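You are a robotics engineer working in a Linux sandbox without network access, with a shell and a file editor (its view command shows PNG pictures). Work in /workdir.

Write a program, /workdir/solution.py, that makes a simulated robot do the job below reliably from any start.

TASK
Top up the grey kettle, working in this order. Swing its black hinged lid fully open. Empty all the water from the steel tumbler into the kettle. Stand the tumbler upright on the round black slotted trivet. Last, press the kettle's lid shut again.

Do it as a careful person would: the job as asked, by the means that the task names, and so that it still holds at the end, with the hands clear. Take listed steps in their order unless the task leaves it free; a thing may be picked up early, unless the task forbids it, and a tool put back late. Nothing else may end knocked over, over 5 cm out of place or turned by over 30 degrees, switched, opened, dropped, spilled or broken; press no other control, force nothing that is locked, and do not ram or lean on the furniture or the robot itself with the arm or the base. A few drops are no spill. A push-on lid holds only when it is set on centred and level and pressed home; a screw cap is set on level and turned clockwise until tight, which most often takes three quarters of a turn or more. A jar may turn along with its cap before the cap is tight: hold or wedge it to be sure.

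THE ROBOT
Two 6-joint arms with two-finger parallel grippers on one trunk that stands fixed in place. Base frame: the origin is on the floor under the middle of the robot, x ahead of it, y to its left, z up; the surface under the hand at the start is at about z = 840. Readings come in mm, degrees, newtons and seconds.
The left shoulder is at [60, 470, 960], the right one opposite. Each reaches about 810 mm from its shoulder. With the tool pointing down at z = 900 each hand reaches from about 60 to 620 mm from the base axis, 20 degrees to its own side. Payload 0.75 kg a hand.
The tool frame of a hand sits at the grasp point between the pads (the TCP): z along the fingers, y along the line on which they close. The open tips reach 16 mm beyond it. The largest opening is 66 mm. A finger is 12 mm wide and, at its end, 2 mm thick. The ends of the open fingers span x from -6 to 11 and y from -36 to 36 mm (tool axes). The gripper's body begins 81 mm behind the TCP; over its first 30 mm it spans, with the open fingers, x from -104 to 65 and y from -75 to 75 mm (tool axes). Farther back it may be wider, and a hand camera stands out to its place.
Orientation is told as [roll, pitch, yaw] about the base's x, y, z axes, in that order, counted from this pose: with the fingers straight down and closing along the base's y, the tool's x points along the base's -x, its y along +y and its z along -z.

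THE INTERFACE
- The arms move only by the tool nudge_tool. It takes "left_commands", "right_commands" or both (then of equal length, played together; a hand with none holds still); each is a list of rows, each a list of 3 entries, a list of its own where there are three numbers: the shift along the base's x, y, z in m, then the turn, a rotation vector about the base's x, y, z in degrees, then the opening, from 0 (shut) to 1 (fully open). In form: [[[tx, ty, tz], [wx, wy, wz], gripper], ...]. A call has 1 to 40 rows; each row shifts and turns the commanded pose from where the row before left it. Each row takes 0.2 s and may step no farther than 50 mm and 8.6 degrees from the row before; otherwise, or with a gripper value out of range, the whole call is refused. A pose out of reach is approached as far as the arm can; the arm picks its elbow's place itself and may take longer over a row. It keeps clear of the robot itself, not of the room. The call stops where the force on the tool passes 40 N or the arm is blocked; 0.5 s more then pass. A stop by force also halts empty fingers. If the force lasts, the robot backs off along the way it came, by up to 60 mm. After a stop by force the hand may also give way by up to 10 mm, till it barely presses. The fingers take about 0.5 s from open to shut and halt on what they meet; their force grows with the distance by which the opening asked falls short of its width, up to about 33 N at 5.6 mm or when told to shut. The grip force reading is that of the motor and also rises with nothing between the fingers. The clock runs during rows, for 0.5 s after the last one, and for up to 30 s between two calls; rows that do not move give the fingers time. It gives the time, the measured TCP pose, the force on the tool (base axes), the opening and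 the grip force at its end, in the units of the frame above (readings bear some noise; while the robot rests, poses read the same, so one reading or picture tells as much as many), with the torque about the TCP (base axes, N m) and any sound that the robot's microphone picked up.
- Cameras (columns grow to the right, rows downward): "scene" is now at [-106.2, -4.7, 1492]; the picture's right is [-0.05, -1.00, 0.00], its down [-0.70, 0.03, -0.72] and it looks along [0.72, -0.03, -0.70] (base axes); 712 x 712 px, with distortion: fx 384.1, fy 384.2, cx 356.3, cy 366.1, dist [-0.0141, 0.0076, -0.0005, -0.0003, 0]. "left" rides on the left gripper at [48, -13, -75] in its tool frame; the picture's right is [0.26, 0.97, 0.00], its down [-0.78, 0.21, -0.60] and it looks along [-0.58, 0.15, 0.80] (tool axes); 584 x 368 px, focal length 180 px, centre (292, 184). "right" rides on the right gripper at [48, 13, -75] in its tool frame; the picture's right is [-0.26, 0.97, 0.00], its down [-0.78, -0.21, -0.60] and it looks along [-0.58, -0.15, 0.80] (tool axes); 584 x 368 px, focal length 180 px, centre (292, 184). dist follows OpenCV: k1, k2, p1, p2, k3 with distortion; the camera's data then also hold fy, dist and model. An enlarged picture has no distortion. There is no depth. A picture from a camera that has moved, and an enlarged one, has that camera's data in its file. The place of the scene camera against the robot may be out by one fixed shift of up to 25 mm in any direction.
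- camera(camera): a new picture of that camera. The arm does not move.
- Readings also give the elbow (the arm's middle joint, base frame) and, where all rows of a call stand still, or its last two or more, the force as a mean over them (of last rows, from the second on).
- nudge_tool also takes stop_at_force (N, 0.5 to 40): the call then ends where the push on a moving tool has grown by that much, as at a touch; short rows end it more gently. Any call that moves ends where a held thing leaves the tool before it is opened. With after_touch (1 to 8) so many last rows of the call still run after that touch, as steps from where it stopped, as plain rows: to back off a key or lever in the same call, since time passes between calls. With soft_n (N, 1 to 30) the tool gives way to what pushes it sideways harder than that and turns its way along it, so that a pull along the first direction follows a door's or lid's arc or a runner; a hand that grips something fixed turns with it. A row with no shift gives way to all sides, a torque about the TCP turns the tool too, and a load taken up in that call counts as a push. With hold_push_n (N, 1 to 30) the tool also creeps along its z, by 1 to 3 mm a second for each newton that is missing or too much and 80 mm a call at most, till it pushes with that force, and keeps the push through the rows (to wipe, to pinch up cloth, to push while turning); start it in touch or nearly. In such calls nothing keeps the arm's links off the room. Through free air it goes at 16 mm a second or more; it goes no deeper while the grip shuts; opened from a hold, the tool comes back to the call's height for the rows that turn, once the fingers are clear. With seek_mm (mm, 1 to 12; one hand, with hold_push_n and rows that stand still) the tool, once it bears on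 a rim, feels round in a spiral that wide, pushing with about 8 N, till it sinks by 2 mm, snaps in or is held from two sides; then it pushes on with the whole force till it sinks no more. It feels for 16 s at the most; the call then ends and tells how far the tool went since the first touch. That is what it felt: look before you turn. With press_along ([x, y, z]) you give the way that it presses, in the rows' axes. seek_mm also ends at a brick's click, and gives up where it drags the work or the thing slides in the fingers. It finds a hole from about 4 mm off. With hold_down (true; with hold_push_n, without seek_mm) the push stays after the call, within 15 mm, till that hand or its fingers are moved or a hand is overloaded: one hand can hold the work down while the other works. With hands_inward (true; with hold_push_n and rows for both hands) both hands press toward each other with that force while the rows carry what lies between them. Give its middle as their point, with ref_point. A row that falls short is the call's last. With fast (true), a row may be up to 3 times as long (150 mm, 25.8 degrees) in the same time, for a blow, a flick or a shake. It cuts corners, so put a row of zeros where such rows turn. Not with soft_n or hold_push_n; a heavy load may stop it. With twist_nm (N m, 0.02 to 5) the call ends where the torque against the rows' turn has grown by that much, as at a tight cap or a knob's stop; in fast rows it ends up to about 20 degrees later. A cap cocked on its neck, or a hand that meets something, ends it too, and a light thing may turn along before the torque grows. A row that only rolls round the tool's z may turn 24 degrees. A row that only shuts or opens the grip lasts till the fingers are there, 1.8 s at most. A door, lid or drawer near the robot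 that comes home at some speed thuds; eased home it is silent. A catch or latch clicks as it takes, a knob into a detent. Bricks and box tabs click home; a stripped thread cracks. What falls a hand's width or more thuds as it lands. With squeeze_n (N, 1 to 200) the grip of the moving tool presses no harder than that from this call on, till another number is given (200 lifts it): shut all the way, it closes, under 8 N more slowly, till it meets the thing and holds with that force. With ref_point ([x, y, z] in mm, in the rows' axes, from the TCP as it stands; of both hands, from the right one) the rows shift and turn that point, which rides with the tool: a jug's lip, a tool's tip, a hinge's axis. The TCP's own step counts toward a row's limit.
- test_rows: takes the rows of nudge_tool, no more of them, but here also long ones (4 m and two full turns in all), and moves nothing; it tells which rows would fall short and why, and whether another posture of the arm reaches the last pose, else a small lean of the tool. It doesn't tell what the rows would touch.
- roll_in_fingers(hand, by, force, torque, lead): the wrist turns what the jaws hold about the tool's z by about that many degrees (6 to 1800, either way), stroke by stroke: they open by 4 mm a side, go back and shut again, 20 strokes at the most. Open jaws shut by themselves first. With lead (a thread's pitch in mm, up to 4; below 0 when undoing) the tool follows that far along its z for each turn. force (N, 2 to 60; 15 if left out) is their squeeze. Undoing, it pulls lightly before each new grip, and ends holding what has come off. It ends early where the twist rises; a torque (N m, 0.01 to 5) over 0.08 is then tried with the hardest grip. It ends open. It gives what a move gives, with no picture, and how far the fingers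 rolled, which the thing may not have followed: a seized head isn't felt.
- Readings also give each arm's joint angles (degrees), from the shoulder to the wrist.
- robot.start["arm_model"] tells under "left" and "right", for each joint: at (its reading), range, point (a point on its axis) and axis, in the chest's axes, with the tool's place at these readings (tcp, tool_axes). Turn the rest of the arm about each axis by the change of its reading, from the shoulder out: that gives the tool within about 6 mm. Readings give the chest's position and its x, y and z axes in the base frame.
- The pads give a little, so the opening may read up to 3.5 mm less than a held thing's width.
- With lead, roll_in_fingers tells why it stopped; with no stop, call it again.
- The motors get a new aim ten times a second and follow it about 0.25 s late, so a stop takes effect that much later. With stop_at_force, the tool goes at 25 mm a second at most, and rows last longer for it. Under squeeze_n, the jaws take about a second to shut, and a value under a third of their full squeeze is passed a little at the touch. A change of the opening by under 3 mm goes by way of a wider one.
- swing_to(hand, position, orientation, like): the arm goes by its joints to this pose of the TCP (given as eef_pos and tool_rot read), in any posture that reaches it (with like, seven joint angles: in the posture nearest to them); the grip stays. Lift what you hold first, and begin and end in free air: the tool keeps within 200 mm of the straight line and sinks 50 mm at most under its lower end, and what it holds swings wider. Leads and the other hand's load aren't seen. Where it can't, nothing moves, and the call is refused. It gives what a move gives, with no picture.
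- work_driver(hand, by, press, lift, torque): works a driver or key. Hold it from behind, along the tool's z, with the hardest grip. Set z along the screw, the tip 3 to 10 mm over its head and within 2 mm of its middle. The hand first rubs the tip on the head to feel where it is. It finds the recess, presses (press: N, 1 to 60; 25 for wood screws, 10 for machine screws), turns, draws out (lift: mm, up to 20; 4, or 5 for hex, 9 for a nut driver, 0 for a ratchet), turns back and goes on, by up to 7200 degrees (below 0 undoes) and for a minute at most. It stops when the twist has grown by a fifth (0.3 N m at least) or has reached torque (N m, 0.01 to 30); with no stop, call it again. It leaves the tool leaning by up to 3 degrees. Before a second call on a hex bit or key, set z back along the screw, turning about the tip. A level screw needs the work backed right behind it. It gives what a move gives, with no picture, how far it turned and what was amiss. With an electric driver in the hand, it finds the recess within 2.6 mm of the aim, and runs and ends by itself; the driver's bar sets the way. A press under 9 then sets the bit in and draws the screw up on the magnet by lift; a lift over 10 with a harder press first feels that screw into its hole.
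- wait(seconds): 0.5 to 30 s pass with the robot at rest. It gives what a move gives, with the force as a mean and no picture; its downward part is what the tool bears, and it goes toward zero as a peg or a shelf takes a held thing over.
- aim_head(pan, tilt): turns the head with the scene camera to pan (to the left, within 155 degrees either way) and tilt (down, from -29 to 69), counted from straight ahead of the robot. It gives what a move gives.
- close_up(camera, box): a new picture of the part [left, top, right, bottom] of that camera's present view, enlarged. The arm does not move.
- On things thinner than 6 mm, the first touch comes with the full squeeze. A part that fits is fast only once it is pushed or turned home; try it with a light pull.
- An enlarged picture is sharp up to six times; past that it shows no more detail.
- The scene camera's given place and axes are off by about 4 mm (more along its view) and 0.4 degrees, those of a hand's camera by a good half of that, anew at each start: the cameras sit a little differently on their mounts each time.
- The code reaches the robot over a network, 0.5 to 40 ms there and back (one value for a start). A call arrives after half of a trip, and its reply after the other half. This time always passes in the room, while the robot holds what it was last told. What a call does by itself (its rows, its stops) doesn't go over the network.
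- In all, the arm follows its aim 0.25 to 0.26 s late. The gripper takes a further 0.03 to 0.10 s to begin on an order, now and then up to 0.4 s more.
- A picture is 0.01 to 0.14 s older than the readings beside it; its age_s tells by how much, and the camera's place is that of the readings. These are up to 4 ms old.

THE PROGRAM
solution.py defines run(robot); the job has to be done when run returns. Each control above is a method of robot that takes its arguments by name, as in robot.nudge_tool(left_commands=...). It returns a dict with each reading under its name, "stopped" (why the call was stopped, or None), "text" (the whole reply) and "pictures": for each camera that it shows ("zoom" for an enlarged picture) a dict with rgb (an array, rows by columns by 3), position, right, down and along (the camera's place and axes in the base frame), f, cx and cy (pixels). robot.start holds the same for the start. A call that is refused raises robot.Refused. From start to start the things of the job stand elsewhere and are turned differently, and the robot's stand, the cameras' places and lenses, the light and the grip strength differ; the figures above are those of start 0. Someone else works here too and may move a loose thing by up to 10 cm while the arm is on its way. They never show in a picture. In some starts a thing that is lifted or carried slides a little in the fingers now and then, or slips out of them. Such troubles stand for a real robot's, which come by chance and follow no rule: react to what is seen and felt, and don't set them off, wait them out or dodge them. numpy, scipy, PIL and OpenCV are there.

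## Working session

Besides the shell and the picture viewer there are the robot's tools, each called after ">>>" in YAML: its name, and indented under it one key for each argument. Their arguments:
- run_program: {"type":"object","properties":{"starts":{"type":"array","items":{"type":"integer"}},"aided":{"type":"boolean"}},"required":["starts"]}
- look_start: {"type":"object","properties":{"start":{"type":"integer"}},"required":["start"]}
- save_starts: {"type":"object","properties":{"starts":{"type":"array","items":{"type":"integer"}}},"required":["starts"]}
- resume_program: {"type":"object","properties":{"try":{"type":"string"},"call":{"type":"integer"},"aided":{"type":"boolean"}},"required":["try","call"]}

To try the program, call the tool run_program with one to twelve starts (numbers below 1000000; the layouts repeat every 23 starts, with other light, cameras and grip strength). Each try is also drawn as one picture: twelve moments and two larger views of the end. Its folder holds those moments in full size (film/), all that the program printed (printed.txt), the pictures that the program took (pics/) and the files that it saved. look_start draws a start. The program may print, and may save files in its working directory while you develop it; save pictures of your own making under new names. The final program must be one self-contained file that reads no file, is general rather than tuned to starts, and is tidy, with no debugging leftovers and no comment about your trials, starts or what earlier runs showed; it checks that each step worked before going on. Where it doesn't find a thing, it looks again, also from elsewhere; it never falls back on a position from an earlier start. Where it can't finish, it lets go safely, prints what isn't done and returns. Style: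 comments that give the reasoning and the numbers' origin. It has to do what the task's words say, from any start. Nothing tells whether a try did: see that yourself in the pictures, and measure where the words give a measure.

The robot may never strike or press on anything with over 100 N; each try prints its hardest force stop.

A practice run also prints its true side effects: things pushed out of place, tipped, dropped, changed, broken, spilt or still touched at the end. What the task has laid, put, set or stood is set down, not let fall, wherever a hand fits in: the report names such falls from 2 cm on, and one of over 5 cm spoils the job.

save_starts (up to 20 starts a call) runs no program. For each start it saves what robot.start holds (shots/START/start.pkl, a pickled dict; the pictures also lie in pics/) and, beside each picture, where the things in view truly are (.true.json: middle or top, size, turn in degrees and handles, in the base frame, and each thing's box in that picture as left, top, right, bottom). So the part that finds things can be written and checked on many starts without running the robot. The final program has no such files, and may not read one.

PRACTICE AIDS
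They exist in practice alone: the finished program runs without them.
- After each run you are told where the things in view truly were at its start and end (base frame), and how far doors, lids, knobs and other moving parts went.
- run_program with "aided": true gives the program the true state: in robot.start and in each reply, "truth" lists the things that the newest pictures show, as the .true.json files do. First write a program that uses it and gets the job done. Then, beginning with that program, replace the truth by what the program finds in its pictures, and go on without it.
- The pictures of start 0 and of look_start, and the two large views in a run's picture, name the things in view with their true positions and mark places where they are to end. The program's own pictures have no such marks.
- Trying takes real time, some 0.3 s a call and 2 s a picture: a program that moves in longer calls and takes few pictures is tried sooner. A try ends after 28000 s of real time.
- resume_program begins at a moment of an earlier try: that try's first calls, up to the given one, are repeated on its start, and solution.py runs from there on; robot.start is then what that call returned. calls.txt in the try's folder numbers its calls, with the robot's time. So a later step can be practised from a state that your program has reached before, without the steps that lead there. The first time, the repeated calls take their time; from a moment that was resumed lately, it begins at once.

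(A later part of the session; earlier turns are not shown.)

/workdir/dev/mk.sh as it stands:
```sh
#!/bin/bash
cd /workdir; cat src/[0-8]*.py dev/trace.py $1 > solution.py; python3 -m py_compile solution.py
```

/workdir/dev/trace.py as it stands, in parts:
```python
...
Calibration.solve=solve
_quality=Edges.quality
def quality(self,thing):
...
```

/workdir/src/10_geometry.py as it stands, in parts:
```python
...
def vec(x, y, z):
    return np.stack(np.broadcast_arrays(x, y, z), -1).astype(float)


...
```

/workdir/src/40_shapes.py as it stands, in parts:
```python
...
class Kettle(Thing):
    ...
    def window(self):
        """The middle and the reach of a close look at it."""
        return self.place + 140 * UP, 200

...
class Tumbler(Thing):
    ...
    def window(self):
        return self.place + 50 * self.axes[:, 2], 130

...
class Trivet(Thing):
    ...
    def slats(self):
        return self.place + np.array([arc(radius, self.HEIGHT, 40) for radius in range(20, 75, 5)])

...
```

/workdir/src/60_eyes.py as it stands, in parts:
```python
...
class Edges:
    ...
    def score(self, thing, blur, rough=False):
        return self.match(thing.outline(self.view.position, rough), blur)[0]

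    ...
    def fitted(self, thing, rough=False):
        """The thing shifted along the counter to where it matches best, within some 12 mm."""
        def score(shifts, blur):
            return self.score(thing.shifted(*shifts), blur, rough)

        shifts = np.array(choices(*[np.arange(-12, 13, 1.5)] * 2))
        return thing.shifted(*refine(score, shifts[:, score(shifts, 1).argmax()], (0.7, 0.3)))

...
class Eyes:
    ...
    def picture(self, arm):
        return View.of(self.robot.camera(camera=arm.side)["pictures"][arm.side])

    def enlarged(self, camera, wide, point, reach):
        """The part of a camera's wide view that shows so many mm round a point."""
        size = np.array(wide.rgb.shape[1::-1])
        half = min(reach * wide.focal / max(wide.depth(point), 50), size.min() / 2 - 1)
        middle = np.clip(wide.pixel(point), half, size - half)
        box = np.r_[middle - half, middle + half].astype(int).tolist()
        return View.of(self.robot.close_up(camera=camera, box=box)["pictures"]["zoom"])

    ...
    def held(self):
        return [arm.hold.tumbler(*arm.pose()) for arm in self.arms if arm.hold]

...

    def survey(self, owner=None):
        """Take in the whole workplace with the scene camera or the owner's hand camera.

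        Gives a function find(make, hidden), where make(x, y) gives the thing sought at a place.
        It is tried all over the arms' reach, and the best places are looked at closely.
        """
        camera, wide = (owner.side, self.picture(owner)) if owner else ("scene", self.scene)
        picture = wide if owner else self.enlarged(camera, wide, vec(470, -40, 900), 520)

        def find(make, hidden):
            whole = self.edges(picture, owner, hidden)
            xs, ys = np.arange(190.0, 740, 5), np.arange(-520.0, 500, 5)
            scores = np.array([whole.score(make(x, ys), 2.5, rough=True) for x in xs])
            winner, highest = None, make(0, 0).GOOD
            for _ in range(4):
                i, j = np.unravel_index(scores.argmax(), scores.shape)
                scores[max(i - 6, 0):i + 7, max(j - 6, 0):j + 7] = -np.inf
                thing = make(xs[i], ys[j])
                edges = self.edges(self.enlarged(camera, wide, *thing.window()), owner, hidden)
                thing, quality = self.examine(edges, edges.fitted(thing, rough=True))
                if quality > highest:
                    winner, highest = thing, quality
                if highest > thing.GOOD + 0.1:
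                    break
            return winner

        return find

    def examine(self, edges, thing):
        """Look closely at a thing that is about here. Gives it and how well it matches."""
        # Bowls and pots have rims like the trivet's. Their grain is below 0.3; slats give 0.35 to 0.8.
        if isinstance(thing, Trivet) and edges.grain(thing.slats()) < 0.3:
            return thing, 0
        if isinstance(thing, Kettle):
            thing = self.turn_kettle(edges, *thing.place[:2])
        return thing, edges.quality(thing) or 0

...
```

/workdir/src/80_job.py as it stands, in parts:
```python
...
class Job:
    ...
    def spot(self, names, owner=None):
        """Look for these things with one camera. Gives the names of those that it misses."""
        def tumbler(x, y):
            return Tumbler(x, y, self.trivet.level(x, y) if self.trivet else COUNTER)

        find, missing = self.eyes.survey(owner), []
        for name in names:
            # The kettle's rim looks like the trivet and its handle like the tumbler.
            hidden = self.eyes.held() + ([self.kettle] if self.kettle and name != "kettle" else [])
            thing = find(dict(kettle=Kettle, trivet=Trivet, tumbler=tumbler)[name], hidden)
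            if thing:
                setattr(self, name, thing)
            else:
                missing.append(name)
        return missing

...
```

View /workdir/dev/a.png

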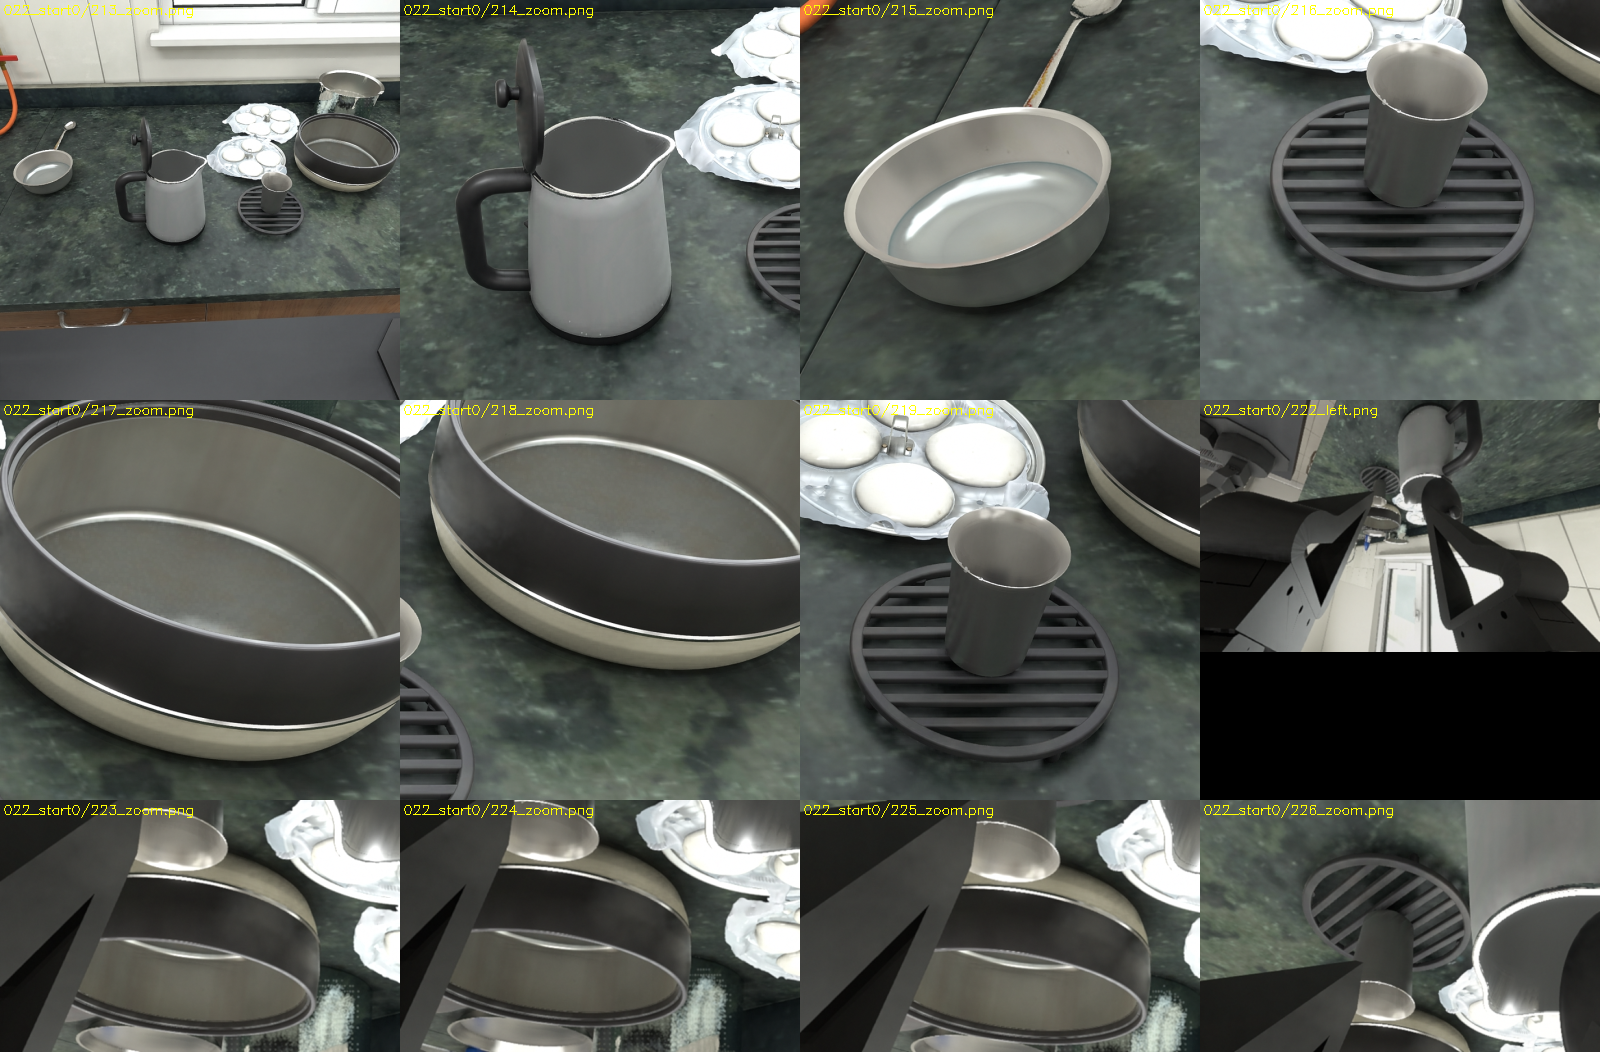

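```bash
cd /workdir && python3 - <<'E'
s=open('src/60_eyes.py').read()
a=s.index('    def survey(self'); b=s.index('    def examine(self')
s=s[:a]+'''    def find(self, make, hidden, last=None, owner=None):
        """Look for a thing with the scene camera or the owner's hand camera. Gives it or None.

        make(x, y) gives the thing sought at a place. A close look goes to where it was last
        seen, and then to the places that match best all over the arms' reach.
        """
        camera, wide = (owner.side, self.picture(owner)) if owner else ("scene", self.scene)

        def places():
            if last:
                yield last.place[:2]
            whole = wide if owner else self.enlarged(camera, wide, vec(470, -40, 900), 520)
            whole = self.edges(whole, owner, hidden)
            xs, ys = np.arange(190.0, 740, 5), np.arange(-520.0, 500, 5)
            scores = np.array([whole.score(make(x, ys), 2.5, rough=True) for x in xs])
            for _ in range(6):
                i, j = np.unravel_index(scores.argmax(), scores.shape)
                scores[max(i - 6, 0):i + 7, max(j - 6, 0):j + 7] = -np.inf
                yield xs[i], ys[j]

        winner, highest = None, make(0, 0).GOOD
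        for thing in itertools.starmap(make, places()):
            edges = self.edges(self.enlarged(camera, wide, *thing.window()), owner, hidden)
            thing, quality = self.examine(edges, edges.fitted(thing, rough=True))
            if quality > highest:
                winner, highest = thing, quality
            if highest > thing.GOOD + 0.1:
                break
        return winner

'''+s[b:]
s=s.replace("slats give 0.35 to 0.8.","slats give over 0.5.")
open('src/60_eyes.py','w').write(s)
s=open('src/80_job.py').read()
a=s.index('        find, missing = self.eyes.survey'); b=s.index('            if thing:\n                setattr')
s=s[:a]+'''        missing = []
        for name in names:
            # The kettle's rim looks like the trivet and its handle like the tumbler, and the
            # tumbler's sides run across the trivet's slats.
            make, others = dict(kettle=(Kettle, []), tumbler=(tumbler, [self.kettle]),
                                trivet=(Trivet, [self.kettle, not self.holder and self.tumbler]))[name]
            hidden = self.eyes.held() + [other for other in others if other]
            thing = self.eyes.find(make, hidden, getattr(self, name), owner)
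'''+s[b:]
open('src/80_job.py','w').write(s)
E
sed -n 40,75p src/80_job.py; sed -i "s/^_quality=Edges.quality/_grain=Edges.grain\ndef grain(self,p):\n    g=_grain(self,p); log('      grain',p.mean((0,1)),round(float(g),2)); return g\nEdges.grain=grain\n_quality=Edges.quality/" dev/trace.py; dev/mk.sh
```

```text
        return [thing for thing in (self.kettle, self.trivet, None if self.holder else self.tumbler)
                if thing]

    def spot(self, names, owner=None):
        """Look for these things with one camera. Gives the names of those that it misses."""
        def tumbler(x, y):
            return Tumbler(x, y, self.trivet.level(x, y) if self.trivet else COUNTER)

        missing = []
        for name in names:
            # The kettle's rim looks like the trivet and its handle like the tumbler, and the
            # tumbler's sides run across the trivet's slats.
            make, others = dict(kettle=(Kettle, []), tumbler=(tumbler, [self.kettle]),
                                trivet=(Trivet, [self.kettle, not self.holder and self.tumbler]))[name]
            hidden = self.eyes.held() + [other for other in others if other]
            thing = self.eyes.find(make, hidden, getattr(self, name), owner)
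            if thing:
                setattr(self, name, thing)
            else:
                missing.append(name)
        return missing

    def look(self):
        """Find all the things anew, with the hands out of the way. What the scene camera
        misses is looked for from above, with the hand cameras."""
        self.park()
        missing = self.spot(["kettle", "trivet"] + ([] if self.holder else ["tumbler"]))
        for arm in self.arms:
            if missing and not arm.hold:
                self.travel(arm, arm.like_left(self.LOOKOUT))
                missing = self.spot(missing, arm)
                self.park()
        if missing:
            raise Setback("not found: " + ", ".join(missing))

    def confirm(self, name, arm=None):
```

>>> run_program:
  starts: [23,24,25,26,27,28,29,30,31,32,33,35]
  aided: true

```text
start 23: the program ran to its end; ended at 355 s after 347 calls; force stops 0; side effects: none; picture: runs/023_start23/film.png
truly, at the start (base frame, mm): kettle lid middle [444.0, 23.0, 1039.0], turned to -0.0 degrees (shut 0.0, open 82.0); steel tumbler middle [264.0, 50.0, 888.0], turned -94.0 degrees; kettle middle [440.0, 51.0, 938.0], turned 99.0 degrees; trivet top [470.0, -235.0, 858.0], turned 88.0 degrees; trivet middle [470.0, -235.0, 849.0], turned 88.0 degrees; water bowl middle [620.0, 400.0, 872.0], turned -90.0 degrees
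truly, at the end (base frame, mm): kettle lid middle [444.0, 23.0, 1039.0], turned to -0.0 degrees (shut 0.0, open 82.0); steel tumbler middle [470.0, -234.0, 906.0], turned -132.0 degrees; kettle middle [440.0, 51.0, 938.0], turned 99.0 degrees; trivet top [470.0, -235.0, 858.0], turned 88.0 degrees; trivet middle [470.0, -235.0, 849.0], turned 88.0 degrees; water bowl middle [620.0, 400.0, 872.0], turned -90.0 degrees; small steel bowl middle [580.0, 650.0, 858.0], turned -90.0 degrees
truly, parts that move: kettle lid turns from 0 (shut) to 82 (open) degrees: -0 at the start, -0 to 82 on the way, -0 at the end; kettle switch turns from 0 (shut) to 14 (open) degrees: -0 at the start, -0 to -0 on the way, 0 at the end; top drawer slides from 0 (shut) to 465 (open) mm: 0 at the start, 0 to 0 on the way, 0 at the end; gas cock turns from 0 (shut) to 90 (open) degrees: -0 at the start, -0 to -0 on the way, -0 at the end; right burner knob turns from 0 (shut) to 170 (open) degrees: 0 at the start, 0 to 0 on the way, 0 at the end; second drawer slides from 0 (shut) to 465 (open) mm: 0 at the start, 0 to 0 on the way, 0 at the end
Setback: not found: trivet
Done.

start 24: the program ran to its end; ended at 318 s after 242 calls; force stops 0; side effects: none; picture: runs/023_start24/film.png
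truly, at the start (base frame, mm): kettle lid middle [499.0, 77.0, 1039.0], turned to -0.0 degrees (shut 0.0, open 82.0); steel tumbler middle [316.0, -201.0, 888.0], turned 87.0 degrees; kettle middle [524.0, 64.0, 938.0], turned -27.0 degrees; trivet top [473.0, -168.0, 858.0], turned 93.0 degrees; small steel bowl middle [580.0, 550.0, 858.0], turned -90.0 degrees
truly, at the end (base frame, mm): kettle lid middle [500.0, 77.0, 1039.0], turned to -0.0 degrees (shut 0.0, open 82.0); steel tumbler middle [476.0, -168.0, 906.0], turned 41.0 degrees; kettle middle [524.0, 63.0, 938.0], turned -29.0 degrees; trivet top [473.0, -168.0, 858.0], turned 93.0 degrees; small steel bowl middle [580.0, 550.0, 858.0], turned -90.0 degrees
truly, parts that move: kettle lid turns from 0 (shut) to 82 (open) degrees: -0 at the start, -0 to 82 on the way, -0 at the end; kettle switch turns from 0 (shut) to 14 (open) degrees: -0 at the start, -0 to -0 on the way, 0 at the end; top drawer slides from 0 (shut) to 465 (open) mm: 0 at the start, 0 to 0 on the way, 0 at the end; right burner knob turns from 0 (shut) to 170 (open) degrees: 0 at the start, 0 to 0 on the way, 0 at the end; gas cock turns from 0 (shut) to 90 (open) degrees: -0 at the start, -0 to -0 on the way, -0 at the end; second drawer slides from 0 (shut) to 465 (open) mm: 0 at the start, 0 to 0 on the way, 0 at the end
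Setback: the right arm did not get there (stopped in row 3 (right hand): the held thing left the tool; the commanded pose is now the measured one)
Done.

start 25: the program ran to its end; ended at 331 s after 249 calls; force stops 0; side effects: none; picture: runs/023_start25/film.png
truly, at the start (base frame, mm): kettle lid middle [415.0, 61.0, 1039.0], turned to -0.0 degrees (shut 0.0, open 82.0); steel tumbler middle [385.0, -117.0, 888.0], turned 70.0 degrees; kettle middle [440.0, 73.0, 938.0], turned 27.0 degrees; trivet top [390.0, -306.0, 858.0], turned -73.0 degrees; trivet middle [390.0, -306.0, 849.0], turned -73.0 degrees; small steel bowl middle [580.0, 600.0, 858.0], turned -90.0 degrees; water bowl middle [620.0, 350.0, 872.0], turned -90.0 degrees
truly, at the end (base frame, mm): kettle lid middle [415.0, 62.0, 1039.0], turned to -0.0 degrees (shut 0.0, open 82.0); steel tumbler middle [393.0, -305.0, 906.0], turned 107.0 degrees; kettle middle [441.0, 73.0, 938.0], turned 25.0 degrees; trivet top [390.0, -306.0, 858.0], turned -74.0 degrees; trivet middle [390.0, -306.0, 849.0], turned -74.0 degrees; small steel bowl middle [580.0, 600.0, 858.0], turned -90.0 degrees; water bowl middle [620.0, 350.0, 872.0], turned -90.0 degrees
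truly, parts that move: kettle lid turns from 0 (shut) to 82 (open) degrees: -0 at the start, -0 to 82 on the way, -0 at the end; kettle switch turns from 0 (shut) to 14 (open) degrees: -0 at the start, -0 to -0 on the way, 0 at the end; top drawer slides from 0 (shut) to 465 (open) mm: 0 at the start, 0 to 0 on the way, 0 at the end; gas cock turns from 0 (shut) to 90 (open) degrees: -0 at the start, -0 to -0 on the way, -0 at the end; second drawer slides from 0 (shut) to 465 (open) mm: 0 at the start, 0 to 0 on the way, 0 at the end
Done.

start 26: the program ran to its end; ended at 330 s after 261 calls; force stops 0; side effects: none; picture: runs/023_start26/film.png
truly, at the start (base frame, mm): kettle lid middle [520.0, 40.0, 1039.0], turned to -0.0 degrees (shut 0.0, open 82.0); steel tumbler middle [339.0, -20.0, 888.0], turned 18.0 degrees; kettle middle [516.0, 68.0, 938.0], turned 100.0 degrees; trivet top [405.0, -269.0, 858.0], turned -95.0 degrees; trivet middle [405.0, -269.0, 849.0], turned -95.0 degrees
truly, at the end (base frame, mm): kettle lid middle [520.0, 40.0, 1039.0], turned to -0.0 degrees (shut 0.0, open 82.0); steel tumbler middle [406.0, -269.0, 906.0], turned 20.0 degrees; kettle middle [516.0, 68.0, 938.0], turned 100.0 degrees; trivet top [405.0, -269.0, 858.0], turned -95.0 degrees; trivet middle [405.0, -269.0, 849.0], turned -95.0 degrees
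truly, parts that move: kettle lid turns from 0 (shut) to 82 (open) degrees: -0 at the start, -0 to 82 on the way, -0 at the end; kettle switch turns from 0 (shut) to 14 (open) degrees: -0 at the start, -0 to -0 on the way, 0 at the end; top drawer slides from 0 (shut) to 465 (open) mm: 0 at the start, 0 to 0 on the way, 0 at the end; right burner knob turns from 0 (shut) to 170 (open) degrees: 0 at the start, 0 to 0 on the way, 0 at the end; second drawer slides from 0 (shut) to 465 (open) mm: 0 at the start, 0 to 0 on the way, 0 at the end
Done.

start 27: the program ran to its end; ended at 307 s after 227 calls; force stops 0; side effects: none; picture: runs/023_start27/film.png
truly, at the start (base frame, mm): kettle lid middle [464.0, 52.0, 1039.0], turned to -0.0 degrees (shut 0.0, open 82.0); steel tumbler middle [348.0, -244.0, 888.0], turned -30.0 degrees; kettle middle [469.0, 80.0, 938.0], turned 82.0 degrees; trivet top [526.0, -178.0, 858.0], turned -176.0 degrees
truly, at the end (base frame, mm): kettle lid middle [463.0, 53.0, 1039.0], turned to -0.0 degrees (shut 0.0, open 82.0); steel tumbler middle [528.0, -177.0, 906.0], turned 0.0 degrees; kettle middle [468.0, 80.0, 938.0], turned 81.0 degrees; trivet top [526.0, -178.0, 858.0], turned -176.0 degrees
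truly, parts that move: kettle lid turns from 0 (shut) to 82 (open) degrees: -0 at the start, -0 to 82 on the way, -0 at the end; kettle switch turns from 0 (shut) to 14 (open) degrees: -0 at the start, -0 to -0 on the way, 0 at the end; top drawer slides from 0 (shut) to 465 (open) mm: 0 at the start, 0 to 0 on the way, 0 at the end; right burner knob turns from 0 (shut) to 170 (open) degrees: 0 at the start, 0 to 0 on the way, 0 at the end; left steelware cupboard door turns from 0 (shut) to 108 (open) degrees: 0 at the start, 0 to 0 on the way, 0 at the end
Done.

start 28: the program ran to its end; ended at 319 s after 258 calls; force stops 0; side effects: none; picture: runs/023_start28/film.png
truly, at the start (base frame, mm): kettle lid middle [513.0, 39.0, 1039.0], turned to -0.0 degrees (shut 0.0, open 82.0); steel tumbler middle [263.0, -25.0, 888.0], turned 87.0 degrees; kettle middle [533.0, 59.0, 938.0], turned 46.0 degrees; trivet top [415.0, -226.0, 858.0], turned 79.0 degrees; trivet middle [415.0, -226.0, 849.0], turned 79.0 degrees; water bowl middle [620.0, 400.0, 872.0], turned -90.0 degrees
truly, at the end (base frame, mm): kettle lid middle [514.0, 40.0, 1039.0], turned to -0.0 degrees (shut 0.0, open 82.0); steel tumbler middle [415.0, -222.0, 906.0], turned 29.0 degrees; kettle middle [534.0, 59.0, 938.0], turned 46.0 degrees; trivet top [415.0, -226.0, 858.0], turned 79.0 degrees; trivet middle [415.0, -226.0, 849.0], turned 79.0 degrees; water bowl middle [620.0, 400.0, 872.0], turned -90.0 degrees; small steel bowl middle [580.0, 650.0, 858.0], turned -90.0 degrees
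truly, parts that move: kettle lid turns from 0 (shut) to 82 (open) degrees: -0 at the start, -0 to 82 on the way, -0 at the end; top drawer slides from 0 (shut) to 465 (open) mm: 0 at the start, 0 to 0 on the way, 0 at the end; right burner knob turns from 0 (shut) to 170 (open) degrees: 0 at the start, 0 to 0 on the way, 0 at the end; gas cock turns from 0 (shut) to 90 (open) degrees: -0 at the start, -0 to -0 on the way, -0 at the end; kettle switch turns from 0 (shut) to 14 (open) degrees: -0 at the start, -0 to -0 on the way, 0 at the end; second drawer slides from 0 (shut) to 465 (open) mm: 0 at the start, 0 to 0 on the way, 0 at the end
Done.

start 29: the program ran to its end; ended at 89 s after 229 calls; force stops 0; side effects: none; picture: runs/023_start29/film.png
truly, at the start (base frame, mm): kettle lid middle [469.0, 104.0, 1039.0], turned to -0.0 degrees (shut 0.0, open 82.0); steel tumbler middle [265.0, -1.0, 888.0], turned -171.0 degrees; kettle middle [485.0, 81.0, 938.0], turned -55.0 degrees; trivet top [361.0, -229.0, 858.0], turned 78.0 degrees; trivet middle [361.0, -229.0, 849.0], turned 78.0 degrees; water bowl middle [620.0, 400.0, 872.0], turned -90.0 degrees
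truly, at the end (base frame, mm): kettle lid middle [469.0, 104.0, 1039.0], turned to -0.0 degrees (shut 0.0, open 82.0); steel tumbler middle [265.0, -1.0, 888.0], turned -171.0 degrees; kettle middle [485.0, 81.0, 938.0], turned -55.0 degrees; trivet top [361.0, -229.0, 858.0], turned 78.0 degrees; trivet middle [361.0, -229.0, 849.0], turned 78.0 degrees; water bowl middle [620.0, 400.0, 872.0], turned -90.0 degrees
truly, parts that move: kettle lid turns from 0 (shut) to 82 (open) degrees: -0 at the start, -0 to -0 on the way, -0 at the end; kettle switch turns from 0 (shut) to 14 (open) degrees: -0 at the start, -0 to -0 on the way, -0 at the end
Setback: not found: trivet
Setback: not found: trivet
Setback: not found: trivet
Setback: not found: trivet
Setback: not found: trivet
Setback: not found: trivet
Stopped: too many setbacks. Not done: finding the things, opening the lid, emptying the tumbler into the kettle, standing the tumbler on the trivet, pressing the lid shut

start 30: the program ran to its end; ended at 354 s after 264 calls; force stops 0; side effects: none; picture: runs/023_start30/film.png
truly, at the start (base frame, mm): kettle lid middle [549.0, 34.0, 1039.0], turned to -0.0 degrees (shut 0.0, open 82.0); steel tumbler middle [287.0, -97.0, 888.0], turned 61.0 degrees; kettle middle [556.0, 7.0, 938.0], turned -76.0 degrees; trivet top [362.0, -274.0, 858.0], turned -179.0 degrees; trivet middle [362.0, -274.0, 849.0], turned -179.0 degrees; small steel bowl middle [580.0, 600.0, 858.0], turned -90.0 degrees; water bowl middle [620.0, 350.0, 872.0], turned -90.0 degrees
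truly, at the end (base frame, mm): kettle lid middle [551.0, 32.0, 1039.0], turned to -0.0 degrees (shut 0.0, open 82.0); steel tumbler middle [363.0, -273.0, 906.0], turned 2.0 degrees; kettle middle [556.0, 5.0, 938.0], turned -78.0 degrees; trivet top [362.0, -274.0, 858.0], turned -179.0 degrees; trivet middle [362.0, -274.0, 849.0], turned -179.0 degrees; small steel bowl middle [580.0, 600.0, 858.0], turned -90.0 degrees; water bowl middle [620.0, 350.0, 872.0], turned -90.0 degrees
truly, parts that move: kettle lid turns from 0 (shut) to 82 (open) degrees: -0 at the start, -0 to 82 on the way, -0 at the end; kettle switch turns from 0 (shut) to 14 (open) degrees: -0 at the start, -0 to -0 on the way, 0 at the end; top drawer slides from 0 (shut) to 465 (open) mm: 0 at the start, 0 to 0 on the way, 0 at the end; right burner knob turns from 0 (shut) to 170 (open) degrees: 0 at the start, 0 to 0 on the way, 0 at the end; gas cock turns from 0 (shut) to 90 (open) degrees: -0 at the start, -0 to -0 on the way, -0 at the end; second drawer slides from 0 (shut) to 465 (open) mm: 0 at the start, 0 to 0 on the way, 0 at the end
Done.

start 31: the program ran to its end; ended at 416 s after 325 calls; force stops 0; side effects: none; picture: runs/023_start31/film.png
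truly, at the start (base frame, mm): kettle lid middle [595.0, 121.0, 1039.0], turned to -0.0 degrees (shut 0.0, open 82.0); steel tumbler middle [345.0, 17.0, 888.0], turned 46.0 degrees; kettle middle [571.0, 136.0, 938.0], turned 149.0 degrees; trivet top [420.0, -226.0, 858.0], turned -179.0 degrees; trivet middle [420.0, -226.0, 849.0], turned -179.0 degrees
truly, at the end (base frame, mm): kettle lid middle [595.0, 121.0, 1039.0], turned to -0.0 degrees (shut 0.0, open 82.0); steel tumbler middle [420.0, -227.0, 906.0], turned 14.0 degrees; kettle middle [572.0, 136.0, 938.0], turned 149.0 degrees; trivet top [420.0, -226.0, 858.0], turned -179.0 degrees; trivet middle [420.0, -226.0, 849.0], turned -179.0 degrees
truly, parts that move: kettle lid turns from 0 (shut) to 82 (open) degrees: -0 at the start, -0 to 82 on the way, -0 at the end; kettle switch turns from 0 (shut) to 14 (open) degrees: -0 at the start, -0 to -0 on the way, 0 at the end; top drawer slides from 0 (shut) to 465 (open) mm: 0 at the start, 0 to 0 on the way, 0 at the end; second drawer slides from 0 (shut) to 465 (open) mm: 0 at the start, 0 to 0 on the way, 0 at the end
Setback: the fingers missed the knob
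Done.

start 32: the program ran to its end; ended at 320 s after 234 calls; force stops 0; side effects: none; picture: runs/023_start32/film.png
truly, at the start (base frame, mm): kettle lid middle [498.0, 149.0, 1039.0], turned to -0.0 degrees (shut 0.0, open 82.0); steel tumbler middle [280.0, -105.0, 888.0], turned 25.0 degrees; kettle middle [500.0, 177.0, 938.0], turned 86.0 degrees; trivet top [452.0, -181.0, 858.0], turned -92.0 degrees; water bowl middle [620.0, 450.0, 872.0], turned -90.0 degrees; trivet middle [452.0, -181.0, 849.0], turned -92.0 degrees
truly, at the end (base frame, mm): kettle lid middle [498.0, 149.0, 1039.0], turned to -0.0 degrees (shut 0.0, open 82.0); steel tumbler middle [452.0, -183.0, 906.0], turned 43.0 degrees; kettle middle [500.0, 177.0, 938.0], turned 86.0 degrees; trivet top [452.0, -181.0, 858.0], turned -92.0 degrees; water bowl middle [620.0, 450.0, 872.0], turned -90.0 degrees; trivet middle [452.0, -181.0, 849.0], turned -92.0 degrees
truly, parts that move: kettle lid turns from 0 (shut) to 82 (open) degrees: -0 at the start, -0 to 82 on the way, -0 at the end; kettle switch turns from 0 (shut) to 14 (open) degrees: -0 at the start, -0 to -0 on the way, 0 at the end; top drawer slides from 0 (shut) to 465 (open) mm: 0 at the start, 0 to 0 on the way, 0 at the end; gas cock turns from 0 (shut) to 90 (open) degrees: -0 at the start, -0 to -0 on the way, -0 at the end
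Done.

start 33: the program ran to its end; ended at 382 s after 282 calls; force stops 0; side effects: none; picture: runs/023_start33/film.png
truly, at the start (base frame, mm): kettle lid middle [557.0, 99.0, 1039.0], turned to -0.0 degrees (shut 0.0, open 82.0); steel tumbler middle [295.0, -199.0, 888.0], turned 152.0 degrees; kettle middle [583.0, 110.0, 938.0], turned 25.0 degrees; trivet top [457.0, -210.0, 858.0], turned 86.0 degrees; trivet middle [457.0, -210.0, 849.0], turned 86.0 degrees; water bowl middle [620.0, 400.0, 872.0], turned -90.0 degrees; small steel bowl middle [580.0, 650.0, 858.0], turned -90.0 degrees
truly, at the end (base frame, mm): kettle lid middle [558.0, 100.0, 1039.0], turned to -0.0 degrees (shut 0.0, open 82.0); steel tumbler middle [458.0, -209.0, 906.0], turned 131.0 degrees; kettle middle [583.0, 111.0, 938.0], turned 24.0 degrees; trivet top [457.0, -210.0, 858.0], turned 86.0 degrees; trivet middle [457.0, -210.0, 849.0], turned 86.0 degrees; water bowl middle [620.0, 400.0, 872.0], turned -90.0 degrees; small steel bowl middle [580.0, 650.0, 858.0], turned -90.0 degrees
truly, parts that move: kettle lid turns from 0 (shut) to 82 (open) degrees: -0 at the start, -0 to 82 on the way, -0 at the end; top drawer slides from 0 (shut) to 465 (open) mm: 0 at the start, 0 to 0 on the way, 0 at the end; right burner knob turns from 0 (shut) to 170 (open) degrees: 0 at the start, 0 to 0 on the way, 0 at the end; gas cock turns from 0 (shut) to 90 (open) degrees: -0 at the start, -0 to -0 on the way, -0 at the end; kettle switch turns from 0 (shut) to 14 (open) degrees: -0 at the start, -0 to -0 on the way, 0 at the end; left steelware cupboard door turns from 0 (shut) to 108 (open) degrees: 0 at the start, 0 to 0 on the way, 0 at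 the end; second drawer slides from 0 (shut) to 465 (open) mm: 0 at the start, 0 to 0 on the way, 0 at the end
Done.

start 35: the program ran to its end; ended at 332 s after 258 calls; force stops 0; side effects: none; picture: runs/023_start35/film.png
truly, at the start (base frame, mm): kettle lid middle [541.0, 105.0, 1039.0], turned to -0.0 degrees (shut 0.0, open 82.0); steel tumbler middle [323.0, 121.0, 888.0], turned -37.0 degrees; kettle middle [541.0, 133.0, 938.0], turned 91.0 degrees; trivet top [438.0, -115.0, 858.0], turned -104.0 degrees; water bowl middle [620.0, 500.0, 872.0], turned -90.0 degrees
truly, at the end (base frame, mm): kettle lid middle [540.0, 109.0, 1039.0], turned to -0.0 degrees (shut 0.0, open 82.0); steel tumbler middle [438.0, -116.0, 906.0], turned -66.0 degrees; kettle middle [539.0, 137.0, 938.0], turned 94.0 degrees; trivet top [438.0, -115.0, 858.0], turned -104.0 degrees; water bowl middle [620.0, 500.0, 872.0], turned -90.0 degrees
truly, parts that move: kettle lid turns from 0 (shut) to 82 (open) degrees: -0 at the start, -0 to 82 on the way, -0 at the end; top drawer slides from 0 (shut) to 465 (open) mm: 0 at the start, 0 to 0 on the way, 0 at the end; kettle switch turns from 0 (shut) to 14 (open) degrees: -0 at the start, -0 to -0 on the way, -0 at the end; second drawer slides from 0 (shut) to 465 (open) mm: 0 at the start, 0 to 0 on the way, 0 at the end
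Done.
```

```bash
cd /workdir; head -30 runs/023_start29/log.txt | cut -c1-200; echo; grep -h grain runs/023_start23/log.txt | sort | uniq -c | head -40; for s in 24 25 26 27 28 30 31 32 33 35; do echo $s $(grep -A1 grain runs/023_start$s/log.txt | grep -B1 'q Trivet' | grep -v '^--' | awk '{printf $NF" "}'); done
```

```text
> calibrate call 0 t 0.0
      q Kettle [475.8 101.3 840. ] 0.51 
      grain [693.7 432.2 858. ] 0.05
      grain [ 366.8 -238.1  858. ] 0.48
      q Trivet [ 365.7 -238.1  840. ] 0.45 
      grain [ 339.8 -229.6  858. ] 0.45
      q Trivet [ 338.7 -229.6  840. ] 0.35 
      grain [ 613.4 -475.2  858. ] 0.11
      grain [ 708.9 -529.   858. ] 0.07
      grain [ 608.4 -451.4  858. ] 0.13
      q Tumbler [269.6  -6.2 840. ] 0.37 
      q Tumbler [ 579.2 -520.   840. ] 0.12 
      q Tumbler [ 640.7 -426.1  840. ] 0.13 
      q Tumbler [606.8 416.7 840. ] 0.12 
      q Tumbler [ 715.5 -420.1  840. ] 0.12 
      q Tumbler [ 697.7 -295.3  840. ] 0.15 
      grain [ 624.4 -499.7  858. ] 0.05
      grain [ 381.9 -185.3  858. ] 0.44
      q Trivet [ 380.8 -185.3  840. ] 0.44 hand
      grain [ 628.8 -486.2  858. ] 0.04
      grain [ 638.  -487.7  858. ] 0.03
      grain [ 709.2 -454.9  858. ] 0.04
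      grain [ 688.7 -481.4  858. ] 0.05
      grain [ 695.7 -206.5  858. ] 0.09
      grain [ 657.3 -242.6  858. ] 0.17
      grain [ 660.3 -294.1  858. ] 0.12
      grain [ 560. -104.  858.] 0.06
      grain [734.1 -31.2 858. ] 0.08
      grain [ 745.1 -236.7  858. ] 0.15
<! look raised Setback('not found: trivet') call 38

      1       grain [ 444.6 -227.2  858. ] 0.47
      1       grain [ 444.6 -227.5  858. ] 0.47
      1       grain [ 444.9 -227.8  858. ] 0.47
      1       grain [ 447.6 -240.   858. ] 0.37
      1       grain [ 448.3 -235.5  858. ] 0.39
      1       grain [ 452.1 -231.7  858. ] 0.47
      1       grain [ 459.6 -237.4  858. ] 0.4
      1       grain [ 464.8 -234.2  858. ] 0.44
      1       grain [ 467.4 -242.8  858. ] 0.42
      1       grain [ 467.7 -242.8  858. ] 0.42
      1       grain [ 467.7 -242.8  858. ] 0.43
      3       grain [ 473.4 -235.8  858. ] 0.44
      3       grain [ 473.4 -235.8  858. ] 0.47
      3       grain [ 490.7 -243.5  858. ] 0.43
      1       grain [ 514.5 -251.1  858. ] 0.43
      1       grain [ 514.5 -251.2  858. ] 0.43
      1       grain [ 598.6 -488.8  858. ] 0.08
      1       grain [ 600.1 -496.2  858. ] 0.08
      1       grain [ 600.9 -475.8  858. ] 0.09
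      1       grain [ 604.5 -513.   858. ] 0.08
      1       grain [ 605.6 -274.7  858. ] 0.11
      1       grain [ 623.5 -498.   858. ] 0.08
      1       grain [ 623.9 -498.1  858. ] 0.07
      1       grain [ 623.9 -499.9  858. ] 0.07
      1       grain [ 629.3 -482.2  858. ] 0.1
      1       grain [ 630.3 -480.8  858. ] 0.1
      1       grain [ 630.6 -480.5  858. ] 0.1
      1       grain [ 640.9 -471.7  858. ] 0.04
      1       grain [ 648.1 -465.2  858. ] 0.04
      1       grain [ 653.4 -196.   858. ] 0.08
      1       grain [ 653.6 -195.6  858. ] 0.08
      1       grain [ 656.2 -216.6  858. ] 0.09
      1       grain [ 660.3 -457.9  858. ] 0.04
      1       grain [ 662.4 -456.9  858. ] 0.04
      1       grain [ 668.1 -453.   858. ] 0.04
      1       grain [ 672.6 -443.6  858. ] 0.03
      1       grain [ 673.8 -444.2  858. ] 0.03
      1       grain [ 674.7 -445.5  858. ] 0.03
      1       grain [ 681.4 -240.7  858. ] 0.08
      1       grain [ 681.7 -240.5  858. ] 0.08
24 0.47 0.39 0.44 0.22 0.45 hand 0.46 0.18 0.46 0.59 0.46 0.59 0.44 0.64 0.44 0.64 0.44 0.64
25 0.33 0.42 0.33 0.24 0.32 hand 0.33 0.25 0.32 0.64 0.32 0.63 0.31 0.66 0.31 0.66 0.31 0.66
26 0.39 0.43 0.39 0.24 0.42 hand 0.42 0.59 0.43 0.61 0.46 0.63 0.46 0.63 0.46 0.63
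27 0.42 0.49 0.41 0.3 0.41 0.68 0.41 0.69 0.4 0.72 0.39 0.72 0.39 0.72
28 0.56 0.55 0.54 0.46 0.54 0.75 0.54 0.75 0.49 0.77 0.48 0.77 0.48 0.76
30 0.34 0.41 0.66 hand 0.62 hand 0.31 hand 0.31 hand 0.34 0.6 0.34 0.61 0.34 0.61 0.36 0.64 0.36 0.64 0.36 0.64
31 0.31 0.35 0.63 hand 0.32 0.57 0.32 0.59 0.32 0.58 0.32 0.58 0.34 0.62 0.34 0.63 0.34 0.63
32 0.57 0.51 0.55 0.3 0.56 0.7 0.56 0.71 0.51 0.73 0.5 0.73 0.5 0.73
33 0.5 0.39 0.46 0.26 0.47 0.14 0.48 hand 0.52 0.65 0.52 0.65 0.52 0.67 0.5 0.68 0.5 0.68 0.5 0.68
35 0.42 0.45 0.41 0.25 0.47 hand 0.42 hand 0.39 0.3 0.43 0.63 0.43 0.61 0.42 0.64 0.42 0.63 0.42 0.63
```

```bash
cd /workdir && for s in 24 31; do echo == $s; grep -v '^      [qg]\|errors' runs/023_start$s/log.txt | cut -c1-250; done
```

```text
== 24
> calibrate call 0 t 0.0
  look 22 kettle [502.3  78.2 840. ] h152.1 lid2.2 (err [6.1 0.3 0. ] h-0.9 lid-0.0) trivet [ 490.8 -179.2  840. ] (err [ 17.8 -11.2]) cup [ 319.3 -205.1  840. ] (err [ 3.3 -4.1  0.5] tilt 0) cpu 2.9
   sightings 22 [11, 11] worst misfit 0.18
  look 124 kettle [493.7  76.  840. ] h152.8 lid0.1 (err [-2.5 -1.9  0. ] h-0.2 lid-0.0) trivet [ 468.7 -170.3  840. ] (err [-4.3 -2.3]) cup [ 311.8 -202.9  840. ] (err [-4.2 -1.9  0.5] tilt 0) cpu 1.2
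> swing_by_knob KnobPinch{'arm': 'right', 'turn': 280.0, 'lean': -70.0, 'swivel': -10.0, 'cost': 4.2} False call 124 t 130.3
  confirm 129 right kettle [493.7  76.  840. ] h152.8 lid0.1 (err [-2.5 -1.9  0. ] h-0.2 lid-0.0)
   ! 145 nudge_tool stopped in row 3 (right hand): the held thing left the tool; the commanded pose is now the measured one None [0.5, -0.4, 0.6] [6.2, 4.2, 1.3]
<! swing_by_knob raised Setback('the right arm did not get there (stopped in row 3 (right hand): the held thing left the tool; the commanded pose is now the measured one)') call 147
  look 152 kettle [492.9  77.2 840. ] h152.1 lid81.9 (err [-2.8 -1.7  0. ] h0.1 lid82.0) trivet [ 468.7 -170.3  840. ] (err [-4.3 -2.3]) cup [ 312.1 -202.9  840. ] (err [-3.9 -1.9  0.5] tilt 0) cpu 0.8
> empty_tumbler call 152 t 174.2
> fetch   call 152 t 174.2
> pick_up Stand{'arm': 'right', 'place': [312.1, -202.9, 840.0], 'heading': 82.7, 'cost': 0.7} call 152 t 174.2
  confirm 156  cup [ 312.1 -202.9  840. ] (err [-3.9 -1.9  0.5] tilt 0)
  confirm 161 right cup [ 312.1 -202.3  840.3] (err [-3.9 -1.3  0.8] tilt 0)
  hold 166 [ 7.8 35.  28.  -0.3] open 55.5 tilt 0.4 err [-1.9  4.6  1.1] true tilt 1
<  fetch Pour{'arm': 'right', 'heading': 71.7, 'way': -18.3, 'drift': -25.0, 'aim': [0.0, 18.0, 0.0], 'heights': [114.0, 109.1, 97.2, 82.6, 73.9, 68.3, 77.4, 86.5, 97.1, 102.3, 113.9, 125.7], 'cost': 3.3}
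  hold 168 [ 7.8 35.  28.  -0.3] open 55.4 tilt 0.5 err [-2.9  3.6  1.3] true tilt 1
  confirm 169  kettle [493.3  77.2 840. ] h152.1 lid81.9 (err [-2.4 -1.7  0. ] h0.1 lid82.0)
  hold 171 [ 8.2 35.4 28.4 -0.4] open 55.4 tilt 44.6 err [-4.4  3.5 -0.6] true tilt 45
  confirm 172  kettle [493.3  77.2 840. ] h152.1 lid81.9 (err [-2.4 -1.7  0. ] h0.1 lid82.0)
   ! off the path right q [48.9 32.1 57.8 79.4 31.4 -2.5] meant [49.  33.1 58.1 79.  31.5 -2. ] tcp error [-1.  -3.1 15.6] call 174
  hold 177 [ 8.2 35.4 28.4 -0.4] open 55.1 tilt 108.3 err [-4.7  0.5 -1.6] true tilt 108
> fetch   call 178 t 225.9
<  fetch Stand{'arm': 'right', 'place': [468.7, -170.3, 858.0], 'heading': 36.3, 'cost': 0.0}
> put_down Stand{'arm': 'right', 'place': [468.7, -170.3, 858.0], 'heading': 36.3, 'cost': 0.0} call 178 t 225.9
  hold 180 [ 8.2 34.7 27.8 -0.1] open 55.1 tilt 1.2 err [-6.   2.1  2.1] true tilt 1
  confirm 181  trivet [ 468.7 -170.3  840. ] (err [-4.3 -2.3])
> lower right  call 181 t 231.9
<  lower True
  look 196 kettle [492.7  77.2 840. ] h152.0 lid81.8 (err [-3.  -1.7  0. ] h0.0 lid81.9) trivet [ 468.7 -170.   840. ] (err [-4.3 -2. ]) cup [ 471.7 -169.9  858. ] (err [-4.3 -1.9  0.5] tilt 0) cpu 0.5
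> shut_lid call 196 t 252.2
> swing_by_knob KnobPinch{'arm': 'right', 'turn': 100.0, 'lean': 70.0, 'swivel': 0.0, 'cost': 3.7} True call 196 t 252.2
  confirm 202 right kettle [492.   76.8 841.1] h152.0 lid81.8 (err [-3.7 -2.1  1.1] h0.0 lid81.9)
   ! 217 nudge_tool None click [-0.3, 0.0, 0.6] [17.3, 14.2, 0.2]
  look 225 kettle [494.3  76.5 840. ] h151.2 lid-0.1 (err [-1.9 -2.3  0. ] h0.2 lid-0.0) trivet [ 468.7 -170.3  840. ] (err [-4.3 -2.3]) cup [ 471.7 -169.9  858. ] (err [-4.3 -1.9  0.5] tilt 0) cpu 0.5
  confirm 228  kettle [494.3  76.5 840. ] h151.2 lid-0.1 (err [-1.9 -2.3  0. ] h0.2 lid-0.0)
> lower left  call 228 t 302.7
<  lower True
  look 242 kettle [494.3  76.5 840. ] h151.6 lid0.1 (err [-1.9 -2.3  0. ] h0.6 lid-0.0) trivet [ 468.7 -170.3  840. ] (err [-4.3 -2.3]) cup [ 471.7 -169.9  858. ] (err [-4.3 -1.9  0.5] tilt 0) cpu 0.5
END calls 242 t 317.4
== 31
> calibrate call 0 t 0.0
  look 29 kettle [620.  124.3 840. ] h325.6 lid6.8 (err [22.3  4.   0. ] h-3.4 lid-0.0) trivet [ 422.6 -228.8  840. ] (err [ 2.6 -2.8]) cup [344.7  14.2 840. ] (err [-0.3 -2.8  0.5] tilt 0) cpu 5.6
   sightings 22 [11, 11] worst misfit 0.1
  look 130 kettle [597.6 119.9 840. ] h328.9 lid-0.1 (err [-0.1 -0.4  0. ] h-0.1 lid-0.0) trivet [ 417.8 -226.2  840. ] (err [-2.2 -0.2]) cup [343.2  16.8 840. ] (err [-1.8 -0.2  0.5] tilt 0) cpu 0.8
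> swing_by_knob KnobPinch{'arm': 'left', 'turn': 210.0, 'lean': 60.0, 'swivel': -20.0, 'cost': 2.1} False call 130 t 134.0
  confirm 135 left kettle [597.3 119.5 839.6] h328.9 lid-0.1 (err [-0.4 -0.8 -0.4] h-0.1 lid-0.0)
<! swing_by_knob raised Setback('the fingers missed the knob') call 150
  look 155 kettle [598.  119.9 840. ] h328.9 lid-0.2 (err [-0.7 -0.4  0. ] h-0.1 lid-0.0) trivet [ 417.8 -226.2  840. ] (err [-2.2 -0.2]) cup [343.2  16.8 840. ] (err [-1.8 -0.2  0.5] tilt 0) cpu 0.7
> swing_by_knob KnobPinch{'arm': 'left', 'turn': 210.0, 'lean': 60.0, 'swivel': -20.0, 'cost': 2.1} False call 155 t 169.1
  confirm 160 left kettle [597.6 119.2 839.7] h328.9 lid-0.2 (err [-1.1 -1.1 -0.3] h-0.1 lid-0.0)
  look 184 kettle [597.3 120.  840. ] h328.9 lid82.1 (err [-1.4 -0.3  0. ] h-0.1 lid82.0) trivet [ 417.8 -226.2  840. ] (err [-2.2 -0.2]) cup [343.2  16.8 840. ] (err [-1.8 -0.2  0.5] tilt 0) cpu 0.8
> empty_tumbler call 184 t 209.2
> fetch   call 184 t 209.2
> pick_up Stand{'arm': 'left', 'place': [343.2, 16.8, 840.0], 'heading': -58.1, 'cost': 0.0} call 184 t 209.2
  confirm 189  cup [343.5  16.8 840. ] (err [-1.5 -0.2  0.5] tilt 0)
  confirm 195 left cup [343.8  16.5 840. ] (err [-1.2 -0.5  0.5] tilt 0)
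  hold 200 [ 7.4 34.8 28.   0. ] open 54.3 tilt 0.1 err [-1.1 -1.5 -0.6] true tilt 0
<  fetch Pour{'arm': 'left', 'heading': -43.2, 'way': 46.8, 'drift': 0.0, 'aim': [6.0, 0.0, 0.0], 'heights': [219.0, 214.5, 196.2, 182.8, 179.6, 173.8, 167.5, 163.0, 161.0, 161.0, 160.1, 158.3], 'cost': 10.6}
  hold 202 [ 7.4 34.8 28.   0. ] open 54.2 tilt 0.4 err [-0.1 -0.6 -0.5] true tilt 3
  confirm 203  kettle [597. 120. 840.] h328.9 lid82.1 (err [-1.7 -0.3  0. ] h-0.1 lid82.0)
  hold 205 [ 7.4 34.8 28.   0. ] open 54.2 tilt 44.9 err [-0.3 -0.3 -1.5] true tilt 45
  confirm 206  kettle [597.3 120.  840. ] h328.9 lid82.1 (err [-1.4 -0.3  0. ] h-0.1 lid82.0)
  hold 210 [ 7.5 33.7 31.4  0.3] open 53.6 tilt 108.2 err [-1.2  0.  -0.3] true tilt 109
> fetch   call 211 t 263.6
> set_aside left right call 211 t 263.6
> put_down Stand{'arm': 'left', 'place': [420.0, 140.0, 840.0], 'heading': -42.6, 'cost': 0.2} call 211 t 263.6
  hold 213 [ 7.2 33.7 31.7  0.3] open 53.6 tilt 0.2 err [-0.7 -0.5 -0.2] true tilt 1
> lower left  call 213 t 269.4
<  lower True
  look 227 kettle [597. 120. 840.] h328.9 lid81.9 (err [-1.7 -0.3  0. ] h-0.1 lid81.9) trivet [ 417.8 -226.2  840. ] (err [-2.2 -0.2]) cup [421.8 140.  840. ] (err [-2.2  0.   0.5] tilt 0) cpu 0.6
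> pick_up Stand{'arm': 'right', 'place': [421.8, 140.0, 840.0], 'heading': 59.5, 'cost': 0.0} call 227 t 289.1
  confirm 233  cup [421.8 140.  840. ] (err [-2.2  0.   0.5] tilt 0)
  confirm 239 right cup [422.1 141.1 840. ] (err [-1.9  1.1  0.5] tilt 0)
   ! off the path right q [59.5 51.8 64.5  4.1  0.8 -0.2] meant [59.5 51.6 64.4 -1.2  1.2  5.1] tcp error [-0.5  0.6 -1.3] call 242
  hold 245 [ 7. 36. 28.  0.] open 54.7 tilt 0.7 err [ 1.1  1.2 -1.6] true tilt 1
<  fetch Stand{'arm': 'right', 'place': [417.8, -226.2, 858.0], 'heading': 10.5, 'cost': 0.3}
> put_down Stand{'arm': 'right', 'place': [417.8, -226.2, 858.0], 'heading': 10.5, 'cost': 0.3} call 245 t 312.6
  hold 248 [10.4 44.9 24.  -1.1] open 56.1 tilt 3.9 err [ 0.5  1.5 -0.8] true tilt 5
  confirm 249  trivet [ 417.8 -226.5  840. ] (err [-2.2 -0.5])
> lower right  call 249 t 316.4
<  lower True
  look 271 kettle [597.1 119.7 840. ] h328.8 lid82.1 (err [-1.6 -0.6  0. ] h-0.2 lid81.9) trivet [ 417.8 -226.2  840. ] (err [-2.2 -0.2]) cup [ 417.8 -226.9  858. ] (err [-2.2  0.1  0.5] tilt 0) cpu 0.7
> shut_lid call 271 t 343.7
> swing_by_knob KnobPinch{'arm': 'left', 'turn': 30.0, 'lean': -60.0, 'swivel': 20.0, 'cost': 2.2} True call 271 t 343.7
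   ! refused 274 swing_to it found no way there; nothing moved
   ! off the path left q [-25.6  -7.9  98.6 -22.9 -15.   -5.4] meant [-25.4  -7.   99.2 -21.9 -14.7  -6.1] tcp error [-5.8  2.  13.8] call 275
   ! refused 276 swing_to it found no way there; nothing moved
  confirm 280 left kettle [597.1 119.7 840. ] h328.8 lid82.1 (err [-1.6 -0.6  0. ] h-0.2 lid81.9)
   ! 294 nudge_tool None click [-19.3, 18.2, -4.6] [2.2, -0.1, 1.1]
  look 303 kettle [598.3 119.4 840. ] h329.3 lid-0.2 (err [-0.4  0.1  0. ] h0.3 lid-0.0) trivet [ 417.8 -226.2  840. ] (err [-2.2 -0.2]) cup [ 418.1 -226.9  858. ] (err [-1.9  0.1  0.5] tilt 0) cpu 0.5
  confirm 307  kettle [598.3 119.4 840. ] h329.3 lid-0.2 (err [-0.4  0.1  0. ] h0.3 lid-0.0)
> lower left  call 307 t 396.6
   ! off the path left q [-33.1  26.   66.1   0.1  31.3  -0.7] meant [-33.2  26.   67.    0.3  31.8  -0.4] tcp error [ 2.8 -1.1  9.6] call 319
<  lower True
  look 325 kettle [598.3 119.4 840. ] h329.2 lid-0.2 (err [-0.4  0.1  0. ] h0.2 lid-0.0) trivet [ 417.8 -226.2  840. ] (err [-2.2 -0.2]) cup [ 418.1 -226.9  858. ] (err [-1.9  0.1  0.5] tilt 0) cpu 0.6
END calls 325 t 415.1
```

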